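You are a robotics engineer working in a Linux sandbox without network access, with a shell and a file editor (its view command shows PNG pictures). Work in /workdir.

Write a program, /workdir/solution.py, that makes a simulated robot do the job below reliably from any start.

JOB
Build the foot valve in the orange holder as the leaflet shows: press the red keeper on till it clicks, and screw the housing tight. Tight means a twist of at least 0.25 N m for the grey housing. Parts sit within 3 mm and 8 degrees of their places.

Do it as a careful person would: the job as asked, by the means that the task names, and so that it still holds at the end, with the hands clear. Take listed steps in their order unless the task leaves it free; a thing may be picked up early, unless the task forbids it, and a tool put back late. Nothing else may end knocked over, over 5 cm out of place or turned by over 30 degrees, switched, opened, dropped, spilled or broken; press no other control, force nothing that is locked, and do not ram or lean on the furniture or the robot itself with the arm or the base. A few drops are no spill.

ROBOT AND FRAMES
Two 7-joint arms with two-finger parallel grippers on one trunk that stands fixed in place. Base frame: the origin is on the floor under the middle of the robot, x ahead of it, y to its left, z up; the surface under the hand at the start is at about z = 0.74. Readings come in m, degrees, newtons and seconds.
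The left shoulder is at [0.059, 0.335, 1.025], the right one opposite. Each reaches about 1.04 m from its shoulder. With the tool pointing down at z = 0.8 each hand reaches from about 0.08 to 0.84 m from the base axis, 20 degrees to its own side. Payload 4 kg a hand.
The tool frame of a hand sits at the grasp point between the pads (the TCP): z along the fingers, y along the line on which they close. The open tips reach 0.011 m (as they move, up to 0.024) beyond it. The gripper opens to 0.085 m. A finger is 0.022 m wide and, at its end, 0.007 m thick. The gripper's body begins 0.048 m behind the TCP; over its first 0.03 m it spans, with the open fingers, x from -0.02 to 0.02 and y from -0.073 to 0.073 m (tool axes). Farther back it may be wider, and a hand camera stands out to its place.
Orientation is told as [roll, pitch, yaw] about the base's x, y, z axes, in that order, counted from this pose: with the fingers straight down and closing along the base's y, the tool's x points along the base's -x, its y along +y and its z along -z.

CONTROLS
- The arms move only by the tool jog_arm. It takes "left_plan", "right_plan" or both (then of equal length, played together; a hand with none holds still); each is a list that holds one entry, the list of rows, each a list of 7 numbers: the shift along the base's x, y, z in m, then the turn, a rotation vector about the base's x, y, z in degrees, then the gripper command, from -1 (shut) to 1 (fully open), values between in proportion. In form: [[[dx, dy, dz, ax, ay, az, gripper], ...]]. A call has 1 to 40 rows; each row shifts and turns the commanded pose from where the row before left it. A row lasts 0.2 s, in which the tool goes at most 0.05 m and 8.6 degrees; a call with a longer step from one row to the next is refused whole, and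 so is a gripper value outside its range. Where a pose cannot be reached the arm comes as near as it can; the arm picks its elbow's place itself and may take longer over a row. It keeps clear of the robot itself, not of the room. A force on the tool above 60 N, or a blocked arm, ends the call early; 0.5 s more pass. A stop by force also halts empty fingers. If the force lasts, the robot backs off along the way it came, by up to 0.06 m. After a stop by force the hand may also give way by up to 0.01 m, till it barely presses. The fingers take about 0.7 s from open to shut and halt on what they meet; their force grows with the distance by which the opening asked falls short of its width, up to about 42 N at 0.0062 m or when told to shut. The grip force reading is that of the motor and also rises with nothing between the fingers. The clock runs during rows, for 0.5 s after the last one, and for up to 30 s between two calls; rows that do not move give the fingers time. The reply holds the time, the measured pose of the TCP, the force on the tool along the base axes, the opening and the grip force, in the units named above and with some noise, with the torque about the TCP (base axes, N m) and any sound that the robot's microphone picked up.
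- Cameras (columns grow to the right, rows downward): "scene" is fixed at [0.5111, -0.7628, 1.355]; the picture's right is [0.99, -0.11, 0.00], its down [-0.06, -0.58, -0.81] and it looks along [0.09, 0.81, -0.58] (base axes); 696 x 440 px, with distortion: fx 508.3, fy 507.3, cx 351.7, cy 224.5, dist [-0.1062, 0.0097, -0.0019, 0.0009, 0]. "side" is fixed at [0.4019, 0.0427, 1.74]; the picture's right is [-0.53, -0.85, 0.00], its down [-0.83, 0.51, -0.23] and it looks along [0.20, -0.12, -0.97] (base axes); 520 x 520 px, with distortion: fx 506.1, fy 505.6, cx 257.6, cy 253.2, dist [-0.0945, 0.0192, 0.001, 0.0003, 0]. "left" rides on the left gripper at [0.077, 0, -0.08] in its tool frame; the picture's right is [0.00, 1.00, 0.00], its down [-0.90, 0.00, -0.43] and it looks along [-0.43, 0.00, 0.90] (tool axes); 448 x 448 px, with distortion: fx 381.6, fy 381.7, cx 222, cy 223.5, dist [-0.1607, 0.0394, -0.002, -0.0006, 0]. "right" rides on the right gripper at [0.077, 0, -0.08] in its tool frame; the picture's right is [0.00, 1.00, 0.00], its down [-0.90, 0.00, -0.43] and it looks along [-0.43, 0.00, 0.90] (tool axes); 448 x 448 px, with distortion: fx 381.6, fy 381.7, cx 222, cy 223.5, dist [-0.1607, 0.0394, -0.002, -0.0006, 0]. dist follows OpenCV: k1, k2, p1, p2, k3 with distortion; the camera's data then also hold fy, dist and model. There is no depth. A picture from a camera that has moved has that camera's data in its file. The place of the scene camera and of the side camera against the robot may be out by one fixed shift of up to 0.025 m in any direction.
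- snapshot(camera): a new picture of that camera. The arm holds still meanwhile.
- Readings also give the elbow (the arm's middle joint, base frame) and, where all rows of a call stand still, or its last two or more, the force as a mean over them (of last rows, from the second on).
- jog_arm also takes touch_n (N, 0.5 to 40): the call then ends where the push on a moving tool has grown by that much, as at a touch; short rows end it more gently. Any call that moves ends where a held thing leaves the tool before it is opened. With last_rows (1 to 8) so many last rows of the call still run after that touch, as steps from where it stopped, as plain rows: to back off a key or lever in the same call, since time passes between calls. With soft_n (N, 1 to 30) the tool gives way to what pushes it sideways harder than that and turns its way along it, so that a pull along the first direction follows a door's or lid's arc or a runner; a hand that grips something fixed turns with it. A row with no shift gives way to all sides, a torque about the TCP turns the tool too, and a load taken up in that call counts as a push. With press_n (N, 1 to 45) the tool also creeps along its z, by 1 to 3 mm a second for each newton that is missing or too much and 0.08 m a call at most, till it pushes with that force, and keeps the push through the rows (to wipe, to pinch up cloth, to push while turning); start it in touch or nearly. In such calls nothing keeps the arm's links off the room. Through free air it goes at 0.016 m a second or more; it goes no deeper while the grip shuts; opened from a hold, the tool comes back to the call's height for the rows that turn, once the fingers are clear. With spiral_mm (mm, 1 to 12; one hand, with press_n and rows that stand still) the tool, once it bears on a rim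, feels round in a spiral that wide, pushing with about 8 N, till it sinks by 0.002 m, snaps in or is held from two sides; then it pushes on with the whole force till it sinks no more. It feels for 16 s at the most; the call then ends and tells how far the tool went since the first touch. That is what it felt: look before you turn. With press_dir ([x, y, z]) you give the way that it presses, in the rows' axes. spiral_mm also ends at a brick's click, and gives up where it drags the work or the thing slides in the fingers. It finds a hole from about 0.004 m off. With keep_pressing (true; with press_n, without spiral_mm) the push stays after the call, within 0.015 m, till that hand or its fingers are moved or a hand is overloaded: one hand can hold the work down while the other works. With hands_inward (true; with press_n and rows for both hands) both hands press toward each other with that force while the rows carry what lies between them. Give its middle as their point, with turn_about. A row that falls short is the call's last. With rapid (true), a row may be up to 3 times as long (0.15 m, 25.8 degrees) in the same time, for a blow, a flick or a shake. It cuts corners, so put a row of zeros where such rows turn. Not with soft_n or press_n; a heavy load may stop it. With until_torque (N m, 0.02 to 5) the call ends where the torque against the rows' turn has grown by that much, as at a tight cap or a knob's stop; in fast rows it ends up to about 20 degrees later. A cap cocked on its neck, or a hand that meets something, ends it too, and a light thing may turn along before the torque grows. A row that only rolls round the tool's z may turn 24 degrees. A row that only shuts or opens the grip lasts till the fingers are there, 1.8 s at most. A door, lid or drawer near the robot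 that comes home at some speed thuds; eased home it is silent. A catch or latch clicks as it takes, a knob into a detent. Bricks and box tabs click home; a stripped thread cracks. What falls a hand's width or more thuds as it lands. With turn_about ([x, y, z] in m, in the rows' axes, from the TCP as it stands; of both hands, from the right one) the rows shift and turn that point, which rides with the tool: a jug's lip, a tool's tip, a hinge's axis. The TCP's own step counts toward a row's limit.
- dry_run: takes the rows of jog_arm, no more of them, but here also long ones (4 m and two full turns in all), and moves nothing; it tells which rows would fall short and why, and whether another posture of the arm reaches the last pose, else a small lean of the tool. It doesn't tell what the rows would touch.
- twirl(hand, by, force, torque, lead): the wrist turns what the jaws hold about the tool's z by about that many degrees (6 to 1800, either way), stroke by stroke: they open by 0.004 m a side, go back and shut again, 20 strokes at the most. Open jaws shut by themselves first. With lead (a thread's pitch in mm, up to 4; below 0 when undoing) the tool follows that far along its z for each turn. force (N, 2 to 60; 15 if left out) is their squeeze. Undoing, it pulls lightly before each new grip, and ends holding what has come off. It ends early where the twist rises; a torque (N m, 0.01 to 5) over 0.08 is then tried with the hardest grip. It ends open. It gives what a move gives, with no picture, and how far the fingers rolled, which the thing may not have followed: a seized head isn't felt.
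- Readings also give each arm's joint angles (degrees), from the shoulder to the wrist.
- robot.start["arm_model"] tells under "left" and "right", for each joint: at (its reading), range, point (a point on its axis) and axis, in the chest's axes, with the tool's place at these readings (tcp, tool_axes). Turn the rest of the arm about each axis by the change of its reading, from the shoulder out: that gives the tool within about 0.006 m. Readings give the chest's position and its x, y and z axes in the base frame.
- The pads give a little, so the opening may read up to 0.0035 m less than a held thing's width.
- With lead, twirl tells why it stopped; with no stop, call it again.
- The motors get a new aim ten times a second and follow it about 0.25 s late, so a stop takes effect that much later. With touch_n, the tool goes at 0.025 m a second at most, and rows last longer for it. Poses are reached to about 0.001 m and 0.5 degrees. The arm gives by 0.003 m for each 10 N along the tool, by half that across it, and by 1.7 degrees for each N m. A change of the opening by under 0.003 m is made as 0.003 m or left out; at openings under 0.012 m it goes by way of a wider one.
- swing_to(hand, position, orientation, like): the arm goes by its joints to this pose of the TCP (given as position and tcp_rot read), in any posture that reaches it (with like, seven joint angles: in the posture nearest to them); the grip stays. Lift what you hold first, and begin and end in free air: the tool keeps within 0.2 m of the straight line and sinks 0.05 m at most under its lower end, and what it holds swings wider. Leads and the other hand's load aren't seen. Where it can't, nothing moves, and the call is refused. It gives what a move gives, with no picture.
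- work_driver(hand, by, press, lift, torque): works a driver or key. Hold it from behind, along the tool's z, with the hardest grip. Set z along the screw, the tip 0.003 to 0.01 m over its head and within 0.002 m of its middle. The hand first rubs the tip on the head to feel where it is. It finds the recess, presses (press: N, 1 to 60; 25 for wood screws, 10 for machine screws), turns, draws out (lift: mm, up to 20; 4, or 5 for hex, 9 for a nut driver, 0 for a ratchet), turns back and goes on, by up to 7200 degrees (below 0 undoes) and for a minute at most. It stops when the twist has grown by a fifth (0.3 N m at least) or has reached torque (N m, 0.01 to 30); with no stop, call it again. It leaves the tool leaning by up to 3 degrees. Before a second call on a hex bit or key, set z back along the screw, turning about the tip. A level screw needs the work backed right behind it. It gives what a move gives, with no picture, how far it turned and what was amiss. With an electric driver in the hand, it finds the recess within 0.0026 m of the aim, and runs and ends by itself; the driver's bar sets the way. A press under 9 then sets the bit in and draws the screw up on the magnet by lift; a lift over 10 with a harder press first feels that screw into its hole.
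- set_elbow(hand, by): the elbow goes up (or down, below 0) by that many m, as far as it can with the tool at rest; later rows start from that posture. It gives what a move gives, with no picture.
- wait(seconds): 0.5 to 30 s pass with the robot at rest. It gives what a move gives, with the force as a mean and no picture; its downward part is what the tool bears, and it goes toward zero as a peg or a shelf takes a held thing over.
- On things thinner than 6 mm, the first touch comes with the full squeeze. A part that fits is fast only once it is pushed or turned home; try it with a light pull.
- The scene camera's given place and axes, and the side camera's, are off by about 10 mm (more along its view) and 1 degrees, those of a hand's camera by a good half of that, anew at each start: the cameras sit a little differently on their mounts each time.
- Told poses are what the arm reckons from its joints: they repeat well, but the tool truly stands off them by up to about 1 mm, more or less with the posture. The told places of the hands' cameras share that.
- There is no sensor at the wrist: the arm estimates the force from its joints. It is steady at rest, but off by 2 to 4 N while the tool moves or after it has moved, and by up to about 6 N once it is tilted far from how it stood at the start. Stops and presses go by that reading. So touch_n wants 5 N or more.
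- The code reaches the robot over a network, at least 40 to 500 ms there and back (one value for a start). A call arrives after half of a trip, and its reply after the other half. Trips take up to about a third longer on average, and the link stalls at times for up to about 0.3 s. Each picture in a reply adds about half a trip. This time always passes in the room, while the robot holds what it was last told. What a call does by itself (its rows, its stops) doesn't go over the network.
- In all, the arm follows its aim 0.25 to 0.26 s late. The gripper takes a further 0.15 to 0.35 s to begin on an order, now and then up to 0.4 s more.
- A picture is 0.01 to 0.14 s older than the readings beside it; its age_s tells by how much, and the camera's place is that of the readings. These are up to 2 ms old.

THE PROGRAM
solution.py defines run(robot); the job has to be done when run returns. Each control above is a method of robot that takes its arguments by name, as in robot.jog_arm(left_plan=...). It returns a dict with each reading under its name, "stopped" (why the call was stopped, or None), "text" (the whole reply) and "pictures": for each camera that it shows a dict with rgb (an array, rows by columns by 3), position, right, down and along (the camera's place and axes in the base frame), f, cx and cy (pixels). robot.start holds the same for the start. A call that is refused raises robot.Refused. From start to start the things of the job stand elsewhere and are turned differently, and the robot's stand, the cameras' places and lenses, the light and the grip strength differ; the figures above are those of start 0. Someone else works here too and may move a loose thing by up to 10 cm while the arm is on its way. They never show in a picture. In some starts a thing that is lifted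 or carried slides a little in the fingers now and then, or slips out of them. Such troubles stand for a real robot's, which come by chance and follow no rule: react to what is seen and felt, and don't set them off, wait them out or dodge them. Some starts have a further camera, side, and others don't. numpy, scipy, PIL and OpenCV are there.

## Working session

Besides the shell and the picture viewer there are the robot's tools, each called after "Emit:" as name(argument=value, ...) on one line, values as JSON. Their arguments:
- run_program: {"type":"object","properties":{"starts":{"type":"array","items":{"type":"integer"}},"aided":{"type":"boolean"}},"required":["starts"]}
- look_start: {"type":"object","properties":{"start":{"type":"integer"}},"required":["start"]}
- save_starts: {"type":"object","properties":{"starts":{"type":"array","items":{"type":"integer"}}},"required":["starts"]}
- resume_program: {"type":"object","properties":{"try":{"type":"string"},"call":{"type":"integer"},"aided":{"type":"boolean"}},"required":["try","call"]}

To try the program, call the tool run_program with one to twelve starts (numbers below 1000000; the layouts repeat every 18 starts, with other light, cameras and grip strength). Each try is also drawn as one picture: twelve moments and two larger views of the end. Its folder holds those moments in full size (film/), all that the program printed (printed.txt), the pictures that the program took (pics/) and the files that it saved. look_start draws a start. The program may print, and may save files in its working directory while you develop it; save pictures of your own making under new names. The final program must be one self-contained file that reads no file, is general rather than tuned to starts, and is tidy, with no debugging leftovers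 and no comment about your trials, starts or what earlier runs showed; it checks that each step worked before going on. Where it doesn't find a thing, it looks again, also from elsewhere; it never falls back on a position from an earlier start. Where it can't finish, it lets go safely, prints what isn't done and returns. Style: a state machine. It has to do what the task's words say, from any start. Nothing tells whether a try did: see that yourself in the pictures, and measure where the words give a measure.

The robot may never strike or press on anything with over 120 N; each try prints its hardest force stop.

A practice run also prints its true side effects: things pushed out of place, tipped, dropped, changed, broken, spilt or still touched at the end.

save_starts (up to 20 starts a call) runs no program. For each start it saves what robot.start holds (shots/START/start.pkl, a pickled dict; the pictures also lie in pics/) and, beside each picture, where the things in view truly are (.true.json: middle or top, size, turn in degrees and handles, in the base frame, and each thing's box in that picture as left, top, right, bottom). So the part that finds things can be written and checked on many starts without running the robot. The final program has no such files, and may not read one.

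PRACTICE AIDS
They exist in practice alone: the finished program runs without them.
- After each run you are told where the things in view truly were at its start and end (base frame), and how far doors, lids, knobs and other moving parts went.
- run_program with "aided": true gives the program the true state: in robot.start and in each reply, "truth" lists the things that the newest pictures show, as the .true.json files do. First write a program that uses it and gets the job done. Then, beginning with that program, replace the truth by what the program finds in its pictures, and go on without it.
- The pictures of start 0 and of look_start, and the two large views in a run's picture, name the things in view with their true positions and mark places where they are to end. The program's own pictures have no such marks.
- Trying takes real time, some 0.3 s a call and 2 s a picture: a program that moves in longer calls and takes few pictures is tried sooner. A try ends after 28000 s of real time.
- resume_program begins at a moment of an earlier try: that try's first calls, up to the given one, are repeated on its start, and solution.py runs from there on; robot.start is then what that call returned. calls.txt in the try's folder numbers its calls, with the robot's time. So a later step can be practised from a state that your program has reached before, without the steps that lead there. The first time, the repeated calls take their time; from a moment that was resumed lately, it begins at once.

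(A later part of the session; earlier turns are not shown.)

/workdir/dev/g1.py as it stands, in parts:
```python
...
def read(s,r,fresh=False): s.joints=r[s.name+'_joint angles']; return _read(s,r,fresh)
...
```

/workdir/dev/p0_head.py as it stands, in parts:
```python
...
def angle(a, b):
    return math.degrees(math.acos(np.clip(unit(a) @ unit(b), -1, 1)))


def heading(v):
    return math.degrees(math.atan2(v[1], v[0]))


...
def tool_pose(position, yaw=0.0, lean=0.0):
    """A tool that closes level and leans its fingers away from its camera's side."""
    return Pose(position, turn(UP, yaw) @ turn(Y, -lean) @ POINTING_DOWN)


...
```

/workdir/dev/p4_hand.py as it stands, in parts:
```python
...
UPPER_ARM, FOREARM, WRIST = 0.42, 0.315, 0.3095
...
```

Emit:
run_program(starts=[18,21,23,24,27,28,29,30,31,32,33,34], aided=true)

```text
start 18: the program ran to its end; ended at 189 s after 116 calls; force stops 0; side effects: none; picture: runs/022_start18/film.png
truly, at the start (base frame, m): blue strainer middle [0.503, -0.02, 0.769], turned 80.0 degrees; stemmed seat middle [0.798, -0.114, 0.764], turned 73.0 degrees; rubber disc middle [0.592, 0.197, 0.761], turned -88.0 degrees; brass flange middle [0.718, 0.003, 0.764], turned -89.0 degrees; steel spring middle [0.613, -0.216, 0.747], turned -152.0 degrees; black o-ring middle [0.59, 0.271, 0.761], turned -88.0 degrees; red keeper middle [0.719, -0.107, 0.764], turned -89.0 degrees; grey housing middle [0.758, -0.338, 0.766], turned 47.0 degrees; short bobbin strip middle [0.591, 0.234, 0.751], turned -88.0 degrees; long bobbin strip middle [0.719, -0.052, 0.751], turned -89.0 degrees
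truly, at the end (base frame, m): blue strainer middle [0.503, -0.02, 0.769], turned 80.0 degrees; stemmed seat middle [0.798, -0.114, 0.764], turned 73.0 degrees; rubber disc middle [0.592, 0.197, 0.761], turned -88.0 degrees; brass flange middle [0.718, 0.003, 0.764], turned -89.0 degrees; steel spring middle [0.613, -0.216, 0.747], turned -152.0 degrees; black o-ring middle [0.59, 0.271, 0.761], turned -88.0 degrees; red keeper middle [0.719, -0.107, 0.764], turned -89.0 degrees; grey housing middle [0.758, -0.338, 0.766], turned 47.0 degrees; short bobbin strip middle [0.591, 0.234, 0.751], turned -88.0 degrees
left [0.38 0.42 1.  ] [-27.7, 7.0, -13.3, 108.3, 1.9, 64.8, 13.8]
right [ 0.38 -0.42  1.  ] [-32.9, 7.5, -19.2, 107.9, 2.8, 65.1, 12.9]
[(np.float64(1.176844297878904), 2, array([0.61, 0.06, 0.75])), (np.float64(1.113996047904561), 1, array([0.62, 0.06, 0.75])), (np.float64(1.100017892428859), 5, array([0.61, 0.04, 0.75])), (np.float64(0.33380241677424666), 4, array([0.63, 0.04, 0.75]))]

start 21: the program ran to its end; ended at 199 s after 116 calls; force stops 0; side effects: none; picture: runs/022_start21/film.png
truly, at the start (base frame, m): blue strainer middle [0.586, 0.196, 0.769], turned -28.0 degrees; stemmed seat middle [0.503, -0.214, 0.764], turned 127.0 degrees; rubber disc middle [0.694, 0.212, 0.761], turned -93.0 degrees; brass flange middle [0.65, -0.085, 0.764], turned -127.0 degrees; steel spring middle [0.615, -0.278, 0.747], turned 53.0 degrees; black o-ring middle [0.698, 0.287, 0.761], turned -93.0 degrees; red keeper middle [0.584, -0.173, 0.764], turned -127.0 degrees; grey housing middle [0.442, -0.075, 0.766], turned -173.0 degrees; short bobbin strip middle [0.696, 0.25, 0.751], turned -93.0 degrees; long bobbin strip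 middle [0.617, -0.129, 0.751], turned -127.0 degrees; foot valve leaflet middle [0.86, 0.003, 0.873], turned -92.0 degrees
truly, at the end (base frame, m): blue strainer middle [0.586, 0.196, 0.769], turned -28.0 degrees; stemmed seat middle [0.503, -0.214, 0.764], turned 127.0 degrees; rubber disc middle [0.694, 0.212, 0.761], turned -93.0 degrees; brass flange middle [0.65, -0.085, 0.764], turned -127.0 degrees; steel spring middle [0.615, -0.278, 0.747], turned 53.0 degrees; black o-ring middle [0.698, 0.287, 0.761], turned -93.0 degrees; red keeper middle [0.584, -0.173, 0.764], turned -127.0 degrees; grey housing middle [0.442, -0.075, 0.766], turned -173.0 degrees; short bobbin strip middle [0.696, 0.25, 0.751], turned -93.0 degrees
left [0.38 0.42 1.  ] [-27.0, 7.0, -12.6, 108.2, 1.9, 65.0, 13.9]
right [ 0.38 -0.42  1.  ] [-33.9, 7.6, -20.0, 107.9, 2.7, 65.1, 12.8]
[(np.float64(1.2105655181424975), 1, array([0.57, 0.05, 0.75])), (np.float64(1.1252898455306313), 7, array([0.56, 0.05, 0.75])), (np.float64(1.0672610465973713), 0, array([0.57, 0.05, 0.75])), (np.float64(0.35118113752341695), 4, array([ 0.78, -0.12,  0.75]))]

start 23: the program ran to its end; ended at 166 s after 113 calls; force stops 0; side effects: none; picture: runs/022_start23/film.png
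truly, at the start (base frame, m): blue strainer middle [0.684, 0.029, 0.769], turned 108.0 degrees; stemmed seat middle [0.57, -0.15, 0.764], turned -118.0 degrees; rubber disc middle [0.633, 0.168, 0.761], turned -126.0 degrees; brass flange middle [0.646, -0.055, 0.764], turned -71.0 degrees; steel spring middle [0.697, -0.125, 0.755], turned 106.0 degrees; black o-ring middle [0.678, 0.228, 0.761], turned -126.0 degrees; red keeper middle [0.682, -0.159, 0.764], turned -71.0 degrees; grey housing middle [0.43, -0.033, 0.766], turned -151.0 degrees; short bobbin strip middle [0.656, 0.198, 0.751], turned -126.0 degrees; long bobbin strip middle [0.664, -0.107, 0.751], turned -71.0 degrees
truly, at the end (base frame, m): blue strainer middle [0.684, 0.029, 0.769], turned 108.0 degrees; stemmed seat middle [0.57, -0.15, 0.764], turned -118.0 degrees; rubber disc middle [0.633, 0.168, 0.761], turned -126.0 degrees; brass flange middle [0.646, -0.055, 0.764], turned -71.0 degrees; steel spring middle [0.697, -0.125, 0.755], turned 106.0 degrees; black o-ring middle [0.678, 0.228, 0.761], turned -126.0 degrees; red keeper middle [0.682, -0.159, 0.764], turned -71.0 degrees; grey housing middle [0.43, -0.033, 0.766], turned -151.0 degrees; short bobbin strip middle [0.656, 0.198, 0.751], turned -126.0 degrees
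left [0.38 0.42 1.  ] [-27.2, 7.1, -12.4, 108.1, 1.5, 65.1, 14.3]
right [ 0.38 -0.42  1.  ] [-27.2, 6.9, -12.6, 108.4, 1.6, 64.7, 14.0]
[(np.float64(1.2221248253355759), 2, array([0.57, 0.06, 0.75])), (np.float64(1.2076241975061506), 7, array([0.57, 0.05, 0.75])), (np.float64(1.0902567037382875), 1, array([0.56, 0.05, 0.75])), (np.float64(0.46013445492667676), 4, array([ 0.85, -0.02,  0.75]))]
CANNOT from [5.1, 67.3, -64.8, 49.1, -123.3, -87.4, 71.8] [120.    -0.    -0.02] right [ 0.67 -0.11  0.86] [330. -10.   0.] 0.6551750086641243 right hand would fall short: row 5, 6, 7, 8 (row 5: joint 7 at its end (1 is at the shoulder); short by 0.006 m and 28.0 degrees; another posture of the arm reaches the last pose)
CANNOT from [0.9, 64.2, -62.7, 63.2, -110.4, -79.2, 92.8] [150.01  15.02   0.03] right [ 0.67 -0.15  0.87] [330.   0.   0.] 0.7156374276871591 right hand would fall short: row 3, 4, 5, 6 (row 3: joint 7 at its end (1 is at the shoulder); short by 0.002 m and 11.0 degrees; another posture of the arm reaches the last pose)

start 24: the program ran to its end; ended at 172 s after 111 calls; force stops 0; side effects: none; picture: runs/022_start24/film.png
truly, at the start (base frame, m): blue strainer middle [0.58, -0.014, 0.769], turned 107.0 degrees; stemmed seat middle [0.683, -0.26, 0.764], turned 1.0 degrees; rubber disc middle [0.721, 0.243, 0.761], turned -103.0 degrees; brass flange middle [0.708, -0.059, 0.764], turned -103.0 degrees; steel spring middle [0.837, 0.119, 0.747], turned 81.0 degrees; black o-ring middle [0.738, 0.316, 0.761], turned -103.0 degrees; red keeper middle [0.684, -0.166, 0.764], turned -103.0 degrees; grey housing middle [0.849, -0.009, 0.766], turned -89.0 degrees; short bobbin strip middle [0.73, 0.279, 0.751], turned -103.0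 degrees; long bobbin strip middle [0.696, -0.113, 0.751], turned -103.0 degrees
truly, at the end (base frame, m): blue strainer middle [0.58, -0.014, 0.769], turned 107.0 degrees; stemmed seat middle [0.683, -0.26, 0.764], turned 1.0 degrees; rubber disc middle [0.721, 0.243, 0.761], turned -103.0 degrees; brass flange middle [0.708, -0.059, 0.764], turned -103.0 degrees; steel spring middle [0.837, 0.119, 0.747], turned 81.0 degrees; black o-ring middle [0.738, 0.316, 0.761], turned -103.0 degrees; red keeper middle [0.684, -0.166, 0.764], turned -103.0 degrees; grey housing middle [0.849, -0.009, 0.766], turned -89.0 degrees
left [0.38 0.42 1.  ] [-30.5, 7.3, -16.6, 108.0, 2.5, 65.1, 13.2]
right [ 0.38 -0.42  1.  ] [-28.8, 7.3, -14.5, 107.9, 2.1, 65.2, 13.6]
[(np.float64(1.1200792947131382), 0, array([0.67, 0.06, 0.75])), (np.float64(1.0554076900708462), 3, array([0.67, 0.05, 0.75])), (np.float64(0.44682806510869777), 5, array([0.66, 0.05, 0.75])), (np.float64(0.2570461926179165), 1, array([0.66, 0.06, 0.75]))]
CANNOT from [49.1, 47.7, -2.0, 83.4, -121.7, -57.1, 62.4] [210.03  45.     0.04] left [0.7  0.22 0.87] [ 60. -10.  -0.] 0.7103099384418553 left hand would fall short: row 4, 5, 6 (row 4: joint 7 at its end (1 is at the shoulder); short by 0.023 m and 16.0 degrees; another posture of the arm reaches the last pose)
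CANNOT from [37.2, 60.4, 6.8, 61.5, -131.3, -48.0, 84.7] [209.97  45.    -0.  ] left [0.72 0.29 0.87] [ 60. -10.  -0.] 0.718641288928761 left hand would fall short: row 3, 4, 5 (row 3: joint 7 at its end (1 is at the shoulder); short by 0.029 m and 21.0 degrees; another posture of the arm reaches the last pose)
CANNOT from [21.9, 58.1, 31.4, 65.4, 105.3, -78.6, -64.7] [269.97  44.99  -0.05] right [ 0.59 -0.03  0.88] [120.   0.   0.] 0.6954222442512563 right hand would fall short: row 4, 5 (row 4: joint 7 at its end (1 is at the shoulder); short by 0.013 m and 24.0 degrees; another posture of the arm reaches the last pose)
CANNOT from [27.0, 56.5, 48.1, 60.5, 140.6, -77.7, -45.7] [299.97  -0.     0.  ] right [ 0.68 -0.27  0.87] [90.  0.  0.] 0.7046105711911207 right hand would fall short: row 5, 6, 7 (row 5: joint 7 at its end (1 is at the shoulder); short by 0.002 m and 6.0 degrees; another posture of the arm reaches the last pose)
CANNOT from [33.3, 58.1, 47.4, 55.8, 140.6, -79.8, -25.1] [330.    -0.    -0.02] right [ 0.68 -0.18  0.87] [90.  0.  0.] 0.7321279761889825 right hand would fall short: row 6, 7, 8 (row 6: joint 7 at its end (1 is at the shoulder); short by 0.003 m and 17.0 degrees; another posture of the arm reaches the last pose)

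start 27: the program crashed; ended at 105 s after 68 calls; force stops 0; side effects: none; picture: runs/022_start27/film.png
truly, at the start (base frame, m): blue strainer middle [0.779, -0.117, 0.769], turned -58.0 degrees; stemmed seat middle [0.742, 0.1, 0.764], turned -23.0 degrees; rubber disc middle [0.686, 0.181, 0.761], turned -92.0 degrees; brass flange middle [0.685, -0.05, 0.764], turned -93.0 degrees; steel spring middle [0.624, -0.134, 0.747], turned 41.0 degrees; black o-ring middle [0.689, 0.256, 0.761], turned -92.0 degrees; red keeper middle [0.68, -0.16, 0.764], turned -93.0 degrees; grey housing middle [0.544, -0.353, 0.766], turned -85.0 degrees; long bobbin strip middle [0.682, -0.105, 0.751], turned -93.0 degrees; short bobbin strip middle [0.687, 0.219, 0.751], turned -92.0 degrees
truly, at the end (base frame, m): blue strainer middle [0.779, -0.117, 0.769], turned -58.0 degrees; stemmed seat middle [0.742, 0.1, 0.764], turned -23.0 degrees; rubber disc middle [0.686, 0.181, 0.761], turned -92.0 degrees; brass flange middle [0.685, -0.05, 0.764], turned -93.0 degrees; steel spring middle [0.624, -0.134, 0.747], turned 41.0 degrees; black o-ring middle [0.689, 0.256, 0.761], turned -92.0 degrees; red keeper middle [0.68, -0.16, 0.764], turned -93.0 degrees; grey housing middle [0.544, -0.353, 0.766], turned -85.0 degrees; short bobbin strip middle [0.687, 0.219, 0.751], turned -92.0 degrees
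left [0.38 0.42 1.  ] [-27.4, 6.9, -12.7, 108.3, 1.6, 64.8, 14.0]
right [ 0.38 -0.42  1.  ] [-26.4, 7.0, -11.8, 108.2, 1.6, 65.0, 14.2]
[(np.float64(1.1831720280439457), 7, array([0.62, 0.05, 0.75])), (np.float64(1.1793893902548298), 1, array([0.63, 0.04, 0.75])), (np.float64(1.1626346053713599), 0, array([0.62, 0.05, 0.75])), (np.float64(0.4812085152191029), 4, array([ 0.87, -0.15,  0.75]))]
Traceback (most recent call last):
  File "solution.py", line 604, in run
    travel(h,park(h))
    ~~~~~~^^^^^^^^^^^
  File "solution.py", line 564, in travel
    h.follow(poses); J.append((h.name,h.tool.p,h.angles(h.tool),h.joints)); return True
    ~~~~~~~~^^^^^^^
  File "solution.py", line 528, in follow
    raise Setback(f'the {self.name} arm was held up')
<run_path>.Setback: the left arm was held up

start 28: the program ran to its end; ended at 221 s after 116 calls; force stops 0; side effects: none; picture: runs/022_start28/film.png
truly, at the start (base frame, m): blue strainer middle [0.584, 0.335, 0.769], turned -24.0 degrees; stemmed seat middle [0.593, 0.158, 0.764], turned 34.0 degrees; rubber disc middle [0.714, 0.125, 0.761], turned -81.0 degrees; brass flange middle [0.75, -0.101, 0.764], turned -114.0 degrees; steel spring middle [0.751, -0.001, 0.747], turned -30.0 degrees; black o-ring middle [0.702, 0.199, 0.761], turned -81.0 degrees; red keeper middle [0.706, -0.202, 0.764], turned -114.0 degrees; grey housing middle [0.539, -0.112, 0.766], turned -178.0 degrees; short bobbin strip middle [0.708, 0.162, 0.751], turned -81.0 degrees; long bobbin strip middle [0.728, -0.152, 0.751], turned -114.0 degrees
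truly, at the end (base frame, m): blue strainer middle [0.584, 0.335, 0.769], turned -24.0 degrees; stemmed seat middle [0.593, 0.158, 0.764], turned 34.0 degrees; rubber disc middle [0.714, 0.125, 0.761], turned -81.0 degrees; brass flange middle [0.75, -0.101, 0.764], turned -114.0 degrees; steel spring middle [0.751, -0.001, 0.747], turned -30.0 degrees; black o-ring middle [0.702, 0.199, 0.761], turned -81.0 degrees; red keeper middle [0.706, -0.202, 0.764], turned -114.0 degrees; grey housing middle [0.539, -0.112, 0.766], turned -178.0 degrees
left [0.38 0.42 1.  ] [-36.3, 7.8, -23.2, 107.8, 3.5, 65.2, 12.0]
right [ 0.38 -0.42  1.  ] [-29.1, 7.2, -14.6, 108.2, 1.8, 65.0, 13.8]
[(np.float64(1.1865132235498155), 7, array([0.62, 0.05, 0.75])), (np.float64(1.133786959051163), 2, array([0.61, 0.04, 0.75])), (np.float64(0.4814470930693301), 0, array([0.86, 0.02, 0.75])), (np.float64(0.4355708683693605), 4, array([0.87, 0.05, 0.75]))]

start 29: the program crashed; ended at 194 s after 104 calls; force stops 0; side effects: none; picture: runs/022_start29/film.png
truly, at the start (base frame, m): blue strainer middle [0.635, 0.331, 0.769], turned -128.0 degrees; stemmed seat middle [0.621, -0.327, 0.764], turned 116.0 degrees; rubber disc middle [0.539, 0.236, 0.761], turned -58.0 degrees; brass flange middle [0.561, -0.115, 0.764], turned -77.0 degrees; steel spring middle [0.605, 0.215, 0.747], turned 19.0 degrees; black o-ring middle [0.499, 0.299, 0.761], turned -58.0 degrees; red keeper middle [0.587, -0.222, 0.764], turned -77.0 degrees; grey housing middle [0.43, -0.134, 0.766], turned 79.0 degrees; long bobbin strip middle [0.574, -0.169, 0.751], turned -77.0 degrees; short bobbin strip middle [0.519, 0.268, 0.751], turned -58.0 degrees; foot valve leaflet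 middle [0.843, -0.029, 0.873], turned -89.0 degrees
truly, at the end (base frame, m): blue strainer middle [0.635, 0.331, 0.769], turned -128.0 degrees; stemmed seat middle [0.621, -0.327, 0.764], turned 116.0 degrees; rubber disc middle [0.539, 0.236, 0.761], turned -58.0 degrees; brass flange middle [0.561, -0.115, 0.764], turned -77.0 degrees; steel spring middle [0.605, 0.215, 0.747], turned 19.0 degrees; black o-ring middle [0.499, 0.299, 0.761], turned -58.0 degrees; red keeper middle [0.587, -0.222, 0.764], turned -77.0 degrees; grey housing middle [0.43, -0.134, 0.766], turned 79.0 degrees; long bobbin strip middle [0.574, -0.169, 0.751], turned -77.0 degrees; short bobbin strip middle [0.519, 0.268, 0.751], turned -58.0 degrees; foot valve leaflet middle [0.843, -0.029, 0.873], turned -89.0 degrees
left [0.38 0.42 1.  ] [-27.7, 7.1, -13.1, 108.1, 1.7, 65.0, 14.0]
right [ 0.38 -0.42  1.  ] [-26.4, 7.0, -11.6, 108.2, 1.4, 64.9, 14.3]
[(np.float64(1.1993889407283571), 1, array([0.58, 0.04, 0.75])), (np.float64(1.135217105302773), 8, array([0.57, 0.04, 0.75])), (np.float64(0.6540064019965341), 0, array([0.58, 0.04, 0.75])), (np.float64(0.358614579941483), 6, array([ 0.77, -0.17,  0.75]))]
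Traceback (most recent call last):
  File "solution.py", line 603, in run
    if travel(h,p): look(h,n)
       ~~~~~~^^^^^
  File "solution.py", line 564, in travel
    h.follow(poses); J.append((h.name,h.tool.p,h.angles(h.tool),h.joints)); return True
    ~~~~~~~~^^^^^^^
  File "solution.py", line 528, in follow
    raise Setback(f'the {self.name} arm was held up')
<run_path>.Setback: the right arm was held up

start 30: the program ran to its end; ended at 226 s after 115 calls; force stops 0; side effects: none; picture: runs/022_start30/film.png
truly, at the start (base frame, m): blue strainer middle [0.432, 0.057, 0.769], turned 11.0 degrees; stemmed seat middle [0.526, 0.181, 0.764], turned -21.0 degrees; rubber disc middle [0.654, 0.226, 0.761], turned -97.0 degrees; brass flange middle [0.645, -0.128, 0.764], turned -103.0 degrees; steel spring middle [0.709, -0.048, 0.747], turned 111.0 degrees; black o-ring middle [0.663, 0.3, 0.761], turned -97.0 degrees; red keeper middle [0.622, -0.235, 0.764], turned -103.0 degrees; grey housing middle [0.697, -0.35, 0.766], turned 177.0 degrees; long bobbin strip middle [0.633, -0.181, 0.751], turned -103.0 degrees; short bobbin strip middle [0.658, 0.263, 0.751], turned -97.0 degrees; foot valve leaflet middle [0.877, 0.144, 0.873], turned -85.0 degrees
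truly, at the end (base frame, m): blue strainer middle [0.432, 0.057, 0.769], turned 11.0 degrees; stemmed seat middle [0.526, 0.181, 0.764], turned -21.0 degrees; rubber disc middle [0.654, 0.226, 0.761], turned -97.0 degrees; brass flange middle [0.645, -0.128, 0.764], turned -103.0 degrees; steel spring middle [0.709, -0.048, 0.747], turned 111.0 degrees; black o-ring middle [0.663, 0.3, 0.761], turned -97.0 degrees; red keeper middle [0.622, -0.235, 0.764], turned -103.0 degrees; grey housing middle [0.697, -0.35, 0.766], turned 177.0 degrees; short bobbin strip middle [0.658, 0.263, 0.751], turned -97.0 degrees; long bobbin strip middle [0.633, -0.181, 0.751], turned -103.0 degrees
left [0.38 0.42 1.  ] [-33.4, 7.4, -19.6, 108.1, 2.7, 64.9, 12.9]
right [ 0.38 -0.42  1.  ] [-29.2, 7.3, -14.8, 108.1, 2.0, 65.0, 13.7]
[(np.float64(1.2135028565859556), 2, array([0.57, 0.05, 0.75])), (np.float64(1.1149199076640781), 6, array([0.56, 0.04, 0.75])), (np.float64(0.4159782759017507), 0, array([ 0.83, -0.  ,  0.75])), (np.float64(0.412675569188809), 4, array([0.81, 0.02, 0.75]))]

start 31: the program ran to its end; ended at 178 s after 115 calls; force stops 0; side effects: none; picture: runs/022_start31/film.png
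truly, at the start (base frame, m): blue strainer middle [0.39, -0.032, 0.769], turned 90.0 degrees; stemmed seat middle [0.62, -0.02, 0.764], turned 158.0 degrees; rubber disc middle [0.586, 0.128, 0.761], turned -79.0 degrees; brass flange middle [0.598, -0.16, 0.764], turned -71.0 degrees; steel spring middle [0.57, -0.357, 0.747], turned 163.0 degrees; black o-ring middle [0.571, 0.202, 0.761], turned -79.0 degrees; red keeper middle [0.634, -0.264, 0.764], turned -71.0 degrees; grey housing middle [0.444, -0.154, 0.766], turned 78.0 degrees; short bobbin strip middle [0.579, 0.165, 0.751], turned -79.0 degrees; long bobbin strip middle [0.616, -0.212, 0.751], turned -71.0 degrees; foot valve leaflet middle [0.851, -0.089, 0.873], turned -99.0 degrees
truly, at the end (base frame, m): blue strainer middle [0.39, -0.032, 0.769], turned 90.0 degrees; stemmed seat middle [0.62, -0.02, 0.764], turned 158.0 degrees; rubber disc middle [0.586, 0.128, 0.761], turned -79.0 degrees; brass flange middle [0.598, -0.16, 0.764], turned -71.0 degrees; steel spring middle [0.57, -0.357, 0.747], turned 163.0 degrees; black o-ring middle [0.571, 0.202, 0.761], turned -79.0 degrees; red keeper middle [0.634, -0.264, 0.764], turned -71.0 degrees; grey housing middle [0.444, -0.154, 0.766], turned 78.0 degrees; short bobbin strip middle [0.579, 0.165, 0.751], turned -79.0 degrees; long bobbin strip middle [0.616, -0.212, 0.751], turned -71.0 degrees
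left [0.38 0.42 1.  ] [-28.7, 7.3, -14.4, 108.0, 2.1, 65.2, 13.7]
right [ 0.38 -0.42  1.  ] [-31.1, 7.4, -16.9, 107.9, 2.3, 65.2, 13.4]
[(np.float64(1.213314047186981), 11, array([0.51, 0.  , 0.75])), (np.float64(1.189708301408851), 1, array([0.52, 0.  , 0.75])), (np.float64(1.1465833813909134), 9, array([0.51, 0.  , 0.75])), (np.float64(1.113247676261275), 0, array([0.51, 0.  , 0.75]))]

start 32: the program ran to its end; ended at 175 s after 115 calls; force stops 0; side effects: none; picture: runs/022_start32/film.png
truly, at the start (base frame, m): blue strainer middle [0.513, 0.297, 0.769], turned -125.0 degrees; stemmed seat middle [0.75, 0.109, 0.764], turned 78.0 degrees; rubber disc middle [0.712, 0.228, 0.761], turned -93.0 degrees; brass flange middle [0.615, 0.014, 0.764], turned -120.0 degrees; steel spring middle [0.758, 0.054, 0.747], turned -96.0 degrees; black o-ring middle [0.716, 0.303, 0.761], turned -93.0 degrees; red keeper middle [0.559, -0.081, 0.764], turned -120.0 degrees; grey housing middle [0.751, -0.041, 0.766], turned -117.0 degrees; long bobbin strip middle [0.587, -0.033, 0.751], turned -120.0 degrees; short bobbin strip middle [0.714, 0.266, 0.751], turned -93.0 degrees
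truly, at the end (base frame, m): blue strainer middle [0.513, 0.297, 0.769], turned -125.0 degrees; stemmed seat middle [0.75, 0.109, 0.764], turned 78.0 degrees; rubber disc middle [0.712, 0.228, 0.761], turned -93.0 degrees; brass flange middle [0.615, 0.014, 0.764], turned -120.0 degrees; steel spring middle [0.758, 0.054, 0.747], turned -96.0 degrees; black o-ring middle [0.716, 0.303, 0.761], turned -93.0 degrees; red keeper middle [0.559, -0.081, 0.764], turned -120.0 degrees; grey housing middle [0.751, -0.041, 0.766], turned -117.0 degrees; short bobbin strip middle [0.714, 0.266, 0.751], turned -93.0 degrees
left [0.38 0.42 1.  ] [-33.9, 7.5, -19.9, 108.0, 2.6, 65.0, 13.2]
right [ 0.38 -0.42  1.  ] [-29.1, 7.1, -14.7, 108.2, 1.8, 64.9, 13.9]
[(np.float64(1.1807980651293513), 0, array([0.63, 0.15, 0.75])), (np.float64(1.149985331091574), 4, array([0.62, 0.15, 0.75])), (np.float64(1.0488673361677592), 3, array([0.62, 0.15, 0.75])), (np.float64(0.4643481195509305), 6, array([0.91, 0.02, 0.75]))]

start 33: the program ran to its end; ended at 202 s after 116 calls; force stops 0; side effects: none; picture: runs/022_start33/film.png
truly, at the start (base frame, m): blue strainer middle [0.502, 0.276, 0.769], turned -74.0 degrees; stemmed seat middle [0.53, -0.021, 0.764], turned 165.0 degrees; rubber disc middle [0.712, 0.159, 0.761], turned -66.0 degrees; brass flange middle [0.608, -0.009, 0.764], turned -92.0 degrees; steel spring middle [0.643, -0.26, 0.747], turned -31.0 degrees; black o-ring middle [0.682, 0.228, 0.761], turned -66.0 degrees; red keeper middle [0.605, -0.119, 0.764], turned -92.0 degrees; grey housing middle [0.75, -0.181, 0.766], turned 124.0 degrees; short bobbin strip middle [0.697, 0.193, 0.751], turned -66.0 degrees; long bobbin strip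 middle [0.606, -0.064, 0.751], turned -92.0 degrees
truly, at the end (base frame, m): blue strainer middle [0.502, 0.276, 0.769], turned -74.0 degrees; stemmed seat middle [0.53, -0.021, 0.764], turned 165.0 degrees; rubber disc middle [0.712, 0.159, 0.761], turned -66.0 degrees; brass flange middle [0.608, -0.009, 0.764], turned -92.0 degrees; steel spring middle [0.643, -0.26, 0.747], turned -31.0 degrees; black o-ring middle [0.682, 0.228, 0.761], turned -66.0 degrees; red keeper middle [0.605, -0.119, 0.764], turned -92.0 degrees; grey housing middle [0.75, -0.181, 0.766], turned 124.0 degrees
left [0.38 0.42 1.  ] [-31.0, 7.1, -16.8, 108.2, 2.2, 64.8, 13.3]
right [ 0.38 -0.42  1.  ] [-30.2, 7.3, -15.9, 107.9, 2.0, 65.2, 13.6]
[(np.float64(1.1790414132757396), 4, array([0.62, 0.11, 0.75])), (np.float64(1.1317065944175415), 3, array([0.61, 0.11, 0.75])), (np.float64(0.544090841109991), 8, array([0.62, 0.11, 0.75])), (np.float64(0.5351768664425455), 1, array([0.61, 0.11, 0.75]))]

start 34: the program ran to its end; ended at 195 s after 117 calls; force stops 0; side effects: none; picture: runs/022_start34/film.png
truly, at the start (base frame, m): blue strainer middle [0.484, 0.056, 0.769], turned 69.0 degrees; stemmed seat middle [0.398, -0.154, 0.764], turned -42.0 degrees; rubber disc middle [0.615, 0.187, 0.761], turned -86.0 degrees; brass flange middle [0.668, -0.105, 0.764], turned -90.0 degrees; steel spring middle [0.73, -0.174, 0.747], turned 52.0 degrees; black o-ring middle [0.61, 0.261, 0.761], turned -86.0 degrees; red keeper middle [0.669, -0.215, 0.764], turned -90.0 degrees; grey housing middle [0.49, -0.055, 0.766], turned 77.0 degrees; short bobbin strip middle [0.613, 0.224, 0.751], turned -86.0 degrees; long bobbin strip middle [0.668, -0.16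, 0.751], turned -90.0 degrees; foot valve leaflet middle [0.876, 0.068, 0.873], turned -81.0 degrees
truly, at the end (base frame, m): blue strainer middle [0.484, 0.056, 0.769], turned 69.0 degrees; stemmed seat middle [0.398, -0.154, 0.764], turned -42.0 degrees; rubber disc middle [0.615, 0.187, 0.761], turned -86.0 degrees; brass flange middle [0.668, -0.105, 0.764], turned -90.0 degrees; steel spring middle [0.73, -0.174, 0.747], turned 52.0 degrees; black o-ring middle [0.61, 0.261, 0.761], turned -86.0 degrees; red keeper middle [0.669, -0.215, 0.764], turned -90.0 degrees; grey housing middle [0.49, -0.055, 0.766], turned 77.0 degrees; short bobbin strip middle [0.613, 0.224, 0.751], turned -86.0 degrees
left [0.38 0.42 1.  ] [-27.4, 7.1, -13.1, 108.2, 2.0, 65.0, 13.6]
right [ 0.38 -0.42  1.  ] [-30.6, 7.2, -16.5, 108.1, 2.3, 64.9, 13.3]
[(np.float64(1.1691435056037311), 8, array([ 0.62, -0.01,  0.75])), (np.float64(1.1106445946596273), 2, array([ 0.62, -0.01,  0.75])), (np.float64(0.5085165055910578), 1, array([ 0.62, -0.01,  0.75])), (np.float64(0.4639999759675831), 4, array([ 0.84, -0.07,  0.75]))]
```

```bash
cd /workdir; tail -3 runs/022_start27/calls.txt; tail -3 runs/022_start29/calls.txt; cat > /tmp/j.py <<'E'
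exec(open('dev/lib.py').read())
np.set_printoptions(precision=2,suppress=True,linewidth=160)
for r in ['022_start24','022_start23','022_start30']:
    for n,p,a,q in pickle.load(open(f'runs/{r}/joints.pkl','rb')):
        side=1 if n=='left' else -1
        pose=tool_pose(p,a[0],-a[1]); sh=np.array([.059,.335*side,1.025]); span=pose.p-WRIST*pose.axis-sh; L=np.linalg.norm(span)
        sl=math.degrees(math.acos((L**2+FOREARM**2-UPPER_ARM**2)/(2*L*FOREARM)))
        print(n[0],p,a[:2].round(),'L %.3f hd %4.0f ang %4.0f sl %3.0f'%(L,heading(span),angle(span,pose.axis),sl),np.round(q))
E
python3 /tmp/j.py | head -75
```

```text
66 102.0 s snapshot
67 102.1 s dry_run
68 105.3 s jog_arm
102 188.6 s snapshot
103 189.1 s dry_run
104 194.2 s jog_arm
l [0.41 0.33 1.  ] [181.  25.] L 0.336 hd   -1 ang  114 sl  80 [-26.  -7. -22. 128.  -7.  34.   8.]
l [0.67 0.33 1.  ] [180.  25.] L 0.545 hd   -1 ang   93 sl  50 [-13.  28. -20.  85.  15.  43. -11.]
l [0.67 0.1  1.  ] [180.  25.] L 0.592 hd  -26 ang   93 sl  43 [ 18.  34. -14.  74.  24.  52. -39.]
l [0.41 0.1  1.  ] [180.  25.] L 0.410 hd  -47 ang  110 sl  69 [ 33.   7. -15. 114.  29.  45. -65.]
l [0.38 0.42 1.  ] [180.   0.] L 0.436 hd   15 ang  130 sl  66 [ -5.   6.  13. 109.  -2.  65.  18.]
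r [ 0.41 -0.33  1.  ] [180.  25.] L 0.336 hd    1 ang  114 sl  80 [-24.  -7. -21. 128.  -6.  34.   7.]
r [ 0.67 -0.33  1.  ] [180.  25.] L 0.544 hd    1 ang   93 sl  50 [-13.  28. -20.  85.  16.  43. -12.]
r [ 0.67 -0.1   1.  ] [180.  25.] L 0.591 hd   26 ang   93 sl  43 [ 18.  34. -13.  74.  24.  52. -39.]
r [ 0.41 -0.1   1.  ] [180.  25.] L 0.410 hd   47 ang  110 sl  69 [ 32.   7. -16. 114.  29.  45. -66.]
r [ 0.38 -0.42  1.  ] [180.   0.] L 0.437 hd  -15 ang  131 sl  66 [ -6.   6.  12. 109.  -2.  65.  18.]
l [0.65 0.04 0.85] [ 30. -10.] L 0.644 hd  -30 ang   97 sl  34 [ 21.  55. -21.  59.  28.  66. 106.]
l [0.66 0.07 0.85] [150.  15.] L 0.590 hd  -23 ang   87 sl  43 [22. 47. -1. 75. -2. 44.  8.]
l [0.67 0.12 0.9 ] [270. -10.] L 0.660 hd  -15 ang  103 sl  31 [ 23.  52.  22.  55. -28.  75. -92.]
l [0.67 0.13 0.85] [90. 45.] L 0.617 hd    1 ang   94 sl  39 [-25.  71. -58.  66.  10.  56.  83.]
l [0.6  0.02 0.88] [210.  45.] L 0.559 hd  -51 ang   89 sl  48 [  49.   48.   -2.   83. -122.  -57.   62.]
l [0.71 0.24 0.87] [180.  15.] L 0.591 hd   -9 ang   89 sl  43 [ -13.   54.  -46.   73. -131.  -57.  141.]
l [0.8  0.14 0.85] [150.  30.] L 0.625 hd  -11 ang   70 sl  37 [ -11.   66.  -55.   64. -122.  -44.  168.]
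l [0.77 0.08 0.85] [210.  45.] L 0.638 hd  -35 ang   75 sl  35 [  37.   60.    7.   62. -131.  -48.   85.]
l [0.72 0.32 0.87] [180.  15.] L 0.602 hd   -2 ang   89 sl  41 [ -15.   51.  -34.   70. -145.  -53.  157.]
l [0.38 0.42 1.  ] [180.   0.] L 0.438 hd   15 ang  131 sl  66 [ -75.   35.  -93.  107. -144.  -78.  153.]
r [0.66 0.05 0.85] [210.  15.] L 0.642 hd   33 ang   86 sl  34 [31. 54. -3. 60.  4. 51. -5.]
r [0.65 0.06 0.85] [360. -10.] L 0.675 hd   37 ang   93 sl  27 [ 28.  60. -24.  48.  30.  68. 131.]
r [ 0.67 -0.    0.9 ] [ 90. -10.] L 0.698 hd   24 ang  100 sl  21 [  25.   59.    4.   39.  -13.   79. -111.]
r [0.61 0.1  0.85] [150.  45.] L 0.651 hd   56 ang   90 sl  32 [  65.   63.   22.   58.   30.   60. -100.]
r [ 0.67 -0.03  0.88] [270.  45.] L 0.624 hd    8 ang   89 sl  37 [ 22.  58.  31.  65. 105. -79. -65.]
r [ 0.57 -0.    0.88] [300.  -0.] L 0.633 hd   33 ang  105 sl  36 [ 54.  55.  49.  64. 141. -77. -70.]
r [ 0.68 -0.25  0.87] [300.   0.] L 0.643 hd    8 ang  104 sl  34 [ 27.  56.  48.  60. 141. -78. -46.]
r [ 0.69 -0.06  0.87] [180.  15.] L 0.636 hd   26 ang   90 sl  35 [  52.   64.   70.   64.  121.  -71. -174.]
r [ 0.68 -0.04  0.87] [330. -10.] L 0.673 hd   29 ang   97 sl  28 [ 46.  62.  52.  51. 141. -75. -39.]
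r [ 0.67 -0.16  0.87] [330.   0.] L 0.657 hd   16 ang  104 sl  31 [ 33.  58.  47.  56. 141. -80. -25.]
r [ 0.81 -0.03  0.87] [210.  30.] L 0.668 hd   20 ang   70 sl  29 [  38.   66.   55.   52.  112.  -56. -140.]
r [ 0.78 -0.01  0.85] [180.  45.] L 0.601 hd   33 ang   57 sl  41 [  61.   70.   66.   74.  109.  -29. -170.]
r [ 0.38 -0.42  1.  ] [180.   0.] L 0.438 hd  -15 ang  131 sl  65 [  52.   21.   89.  110.  158.  -71. -135.]
l [0.41 0.33 1.  ] [180.  25.] L 0.337 hd   -1 ang  114 sl  80 [-22.  -7. -19. 128.  -6.  34.   7.]
l [0.67 0.33 1.  ] [180.  25.] L 0.543 hd   -1 ang   93 sl  50 [-13.  28. -20.  85.  16.  43. -12.]
l [0.67 0.1  1.  ] [180.  25.] L 0.591 hd  -26 ang   93 sl  43 [ 18.  34. -14.  74.  25.  52. -40.]
l [0.41 0.1  1.  ] [180.  25.] L 0.410 hd  -47 ang  110 sl  69 [ 32.   7. -15. 114.  29.  45. -66.]
l [0.38 0.42 1.  ] [180.   0.] L 0.436 hd   15 ang  131 sl  66 [ -5.   6.  12. 109.  -1.  65.  18.]
r [ 0.41 -0.33  1.  ] [180.  25.] L 0.338 hd    1 ang  114 sl  80 [-22.  -7. -19. 127.  -6.  34.   6.]
r [ 0.67 -0.33  1.  ] [180.  25.] L 0.546 hd    1 ang   93 sl  50 [-13.  28. -20.  85.  15.  44. -12.]
r [ 0.67 -0.1   1.  ] [180.  25.] L 0.594 hd   26 ang   93 sl  43 [ 17.  35. -14.  73.  25.  53. -40.]
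r [ 0.41 -0.1   1.  ] [180.  25.] L 0.411 hd   47 ang  110 sl  69 [ 32.   7. -16. 114.  29.  45. -65.]
r [ 0.38 -0.42  1.  ] [180.   0.] L 0.437 hd  -15 ang  131 sl  66 [ -5.   6.  12. 109.  -2.  65.  18.]
l [0.56 0.05 0.85] [30.  0.] L 0.589 hd  -30 ang  103 sl  43 [ 16.  48. -25.  74.  21.  62. 106.]
l [0.57 0.05 0.85] [150.  -0.] L 0.605 hd  -29 ang  103 sl  41 [31. 47.  4. 71. -3. 62.  4.]
l [0.57 0.09 0.9 ] [270.  -0.] L 0.593 hd  -26 ang  109 sl  43 [ 44.  43.  35.  75. -25.  69. -98.]
l [0.57 0.03 0.85] [ 90. -10.] L 0.635 hd  -35 ang  107 sl  35 [33. 52. -5. 62. 13. 72. 50.]
l [0.62 0.09 0.89] [210. -10.] L 0.670 hd  -20 ang  111 sl  28 [ 24.  54.  13.  50. -18.  84. -43.]
l [0.68 0.04 0.88] [120.  15.] L 0.638 hd  -21 ang   92 sl  35 [17. 51. -8. 61. -4. 57. 41.]
l [0.65 0.03 0.87] [ -0. -10.] L 0.640 hd  -29 ang   95 sl  34 [ 19.  53. -24.  60.  27.  63. 137.]
l [0.62 0.16 0.87] [30. -0.] L 0.609 hd  -17 ang  105 sl  40 [  6.  48. -21.  69.  17.  65. 122.]
l [0.64 0.16 0.87] [150.  -0.] L 0.630 hd  -17 ang  104 sl  36 [20. 49.  8. 64. -7. 68. 18.]
l [0.67 0.22 0.87] [60. -0.] L 0.641 hd  -11 ang  104 sl  34 [  5.  52. -12.  60.  10.  69. 104.]
l [0.68 0.24 0.87] [270.   0.] L 0.643 hd   -9 ang  104 sl  34 [ 22.  54.  34.  60. -28.  74. -82.]
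l [0.38 0.42 1.  ] [180.  -0.] L 0.436 hd   15 ang  131 sl  66 [  5.   6.  24. 110.  -3.  65.  20.]
r [0.57 0.05 0.85] [120.   0.] L 0.652 hd   37 ang  102 sl  32 [ 42.  54.  13.  57. -11.  70. -90.]
r [0.56 0.06 0.85] [300.   0.] L 0.653 hd   38 ang  102 sl  32 [ 28.  57. -26.  56.  23.  72.  70.]
r [0.6  0.07 0.91] [210.   0.] L 0.698 hd   37 ang  106 sl  21 [34. 58. -8. 38.  7. 84. -9.]
r [0.56 0.05 0.85] [390.   0.] L 0.644 hd   38 ang  102 sl  34 [ 20.  60. -43.  58.  38.  74. 152.]
r [0.48 0.05 0.89] [180.  45.] L 0.444 hd   63 ang   79 sl  65 [  67.   37.    6.  109. -104.  -37.   52.]
r [ 0.58 -0.16  0.87] [120.  -0.] L 0.568 hd   18 ang  106 sl  47 [   5.   42.  -22.   80. -163.  -61.   90.]
r [ 0.58 -0.14  0.88] [240.   0.] L 0.574 hd   20 ang  106 sl  46 [   8.   44.  -23.   78. -162.  -62. -153.]
r [ 0.63 -0.05  0.87] [330.   0.] L 0.661 hd   26 ang  104 sl  30 [  11.   59.  -41.   52. -145.  -79.  -74.]
r [ 0.65 -0.07  0.87] [120.   0.] L 0.670 hd   24 ang  104 sl  28 [   5.   67.  -65.   49. -123.  -87.   72.]
r [ 0.68 -0.12  0.87] [150.  15.] L 0.627 hd   25 ang   94 sl  37 [   1.   64.  -63.   63. -110.  -79.   93.]
r [ 0.68 -0.17  0.87] [90.  0.] L 0.663 hd   15 ang  104 sl  30 [  -5.   65.  -61.   51. -127.  -85.   51.]
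r [ 0.44 -0.05  0.88] [120.   0.] L 0.501 hd   38 ang  109 sl  57 [  -0.   53.  -70.   95. -127.  -72.   38.]
r [ 0.44 -0.02  0.88] [240.   0.] L 0.516 hd   40 ang  108 sl  54 [   1.   68.  -88.   91. -112.  -88.  148.]
r [ 0.38 -0.42  1.  ] [180.   0.] L 0.437 hd  -15 ang  130 sl  66 [ -68.   56. -112.  107. -129.  -97.  131.]
l [0.41 0.33 1.  ] [180.  25.] L 0.338 hd   -2 ang  114 sl  80 [-29.  -7. -25. 127.  -8.  35.   9.]
l [0.67 0.33 1.  ] [180.  25.] L 0.545 hd   -1 ang   93 sl  50 [-14.  29. -22.  85.  17.  44. -13.]
l [0.67 0.1  1.  ] [180.  25.] L 0.594 hd  -26 ang   93 sl  43 [ 18.  35. -14.  73.  25.  53. -40.]
l [0.41 0.1  1.  ] [180.  25.] L 0.411 hd  -47 ang  110 sl  69 [ 33.   7. -15. 114.  29.  45. -66.]
l [0.38 0.42 1.  ] [180.   0.] L 0.437 hd   15 ang  131 sl  66 [ -5.   6.  13. 109.  -2.  65.  18.]
r [ 0.41 -0.33  1.  ] [180.  25.] L 0.337 hd    1 ang  114 sl  80 [-24.  -7. -21. 127.  -7.  34.   8.]Exception ignored on flushing sys.stdout:
BrokenPipeError: [Errno 32] Broken pipe
```

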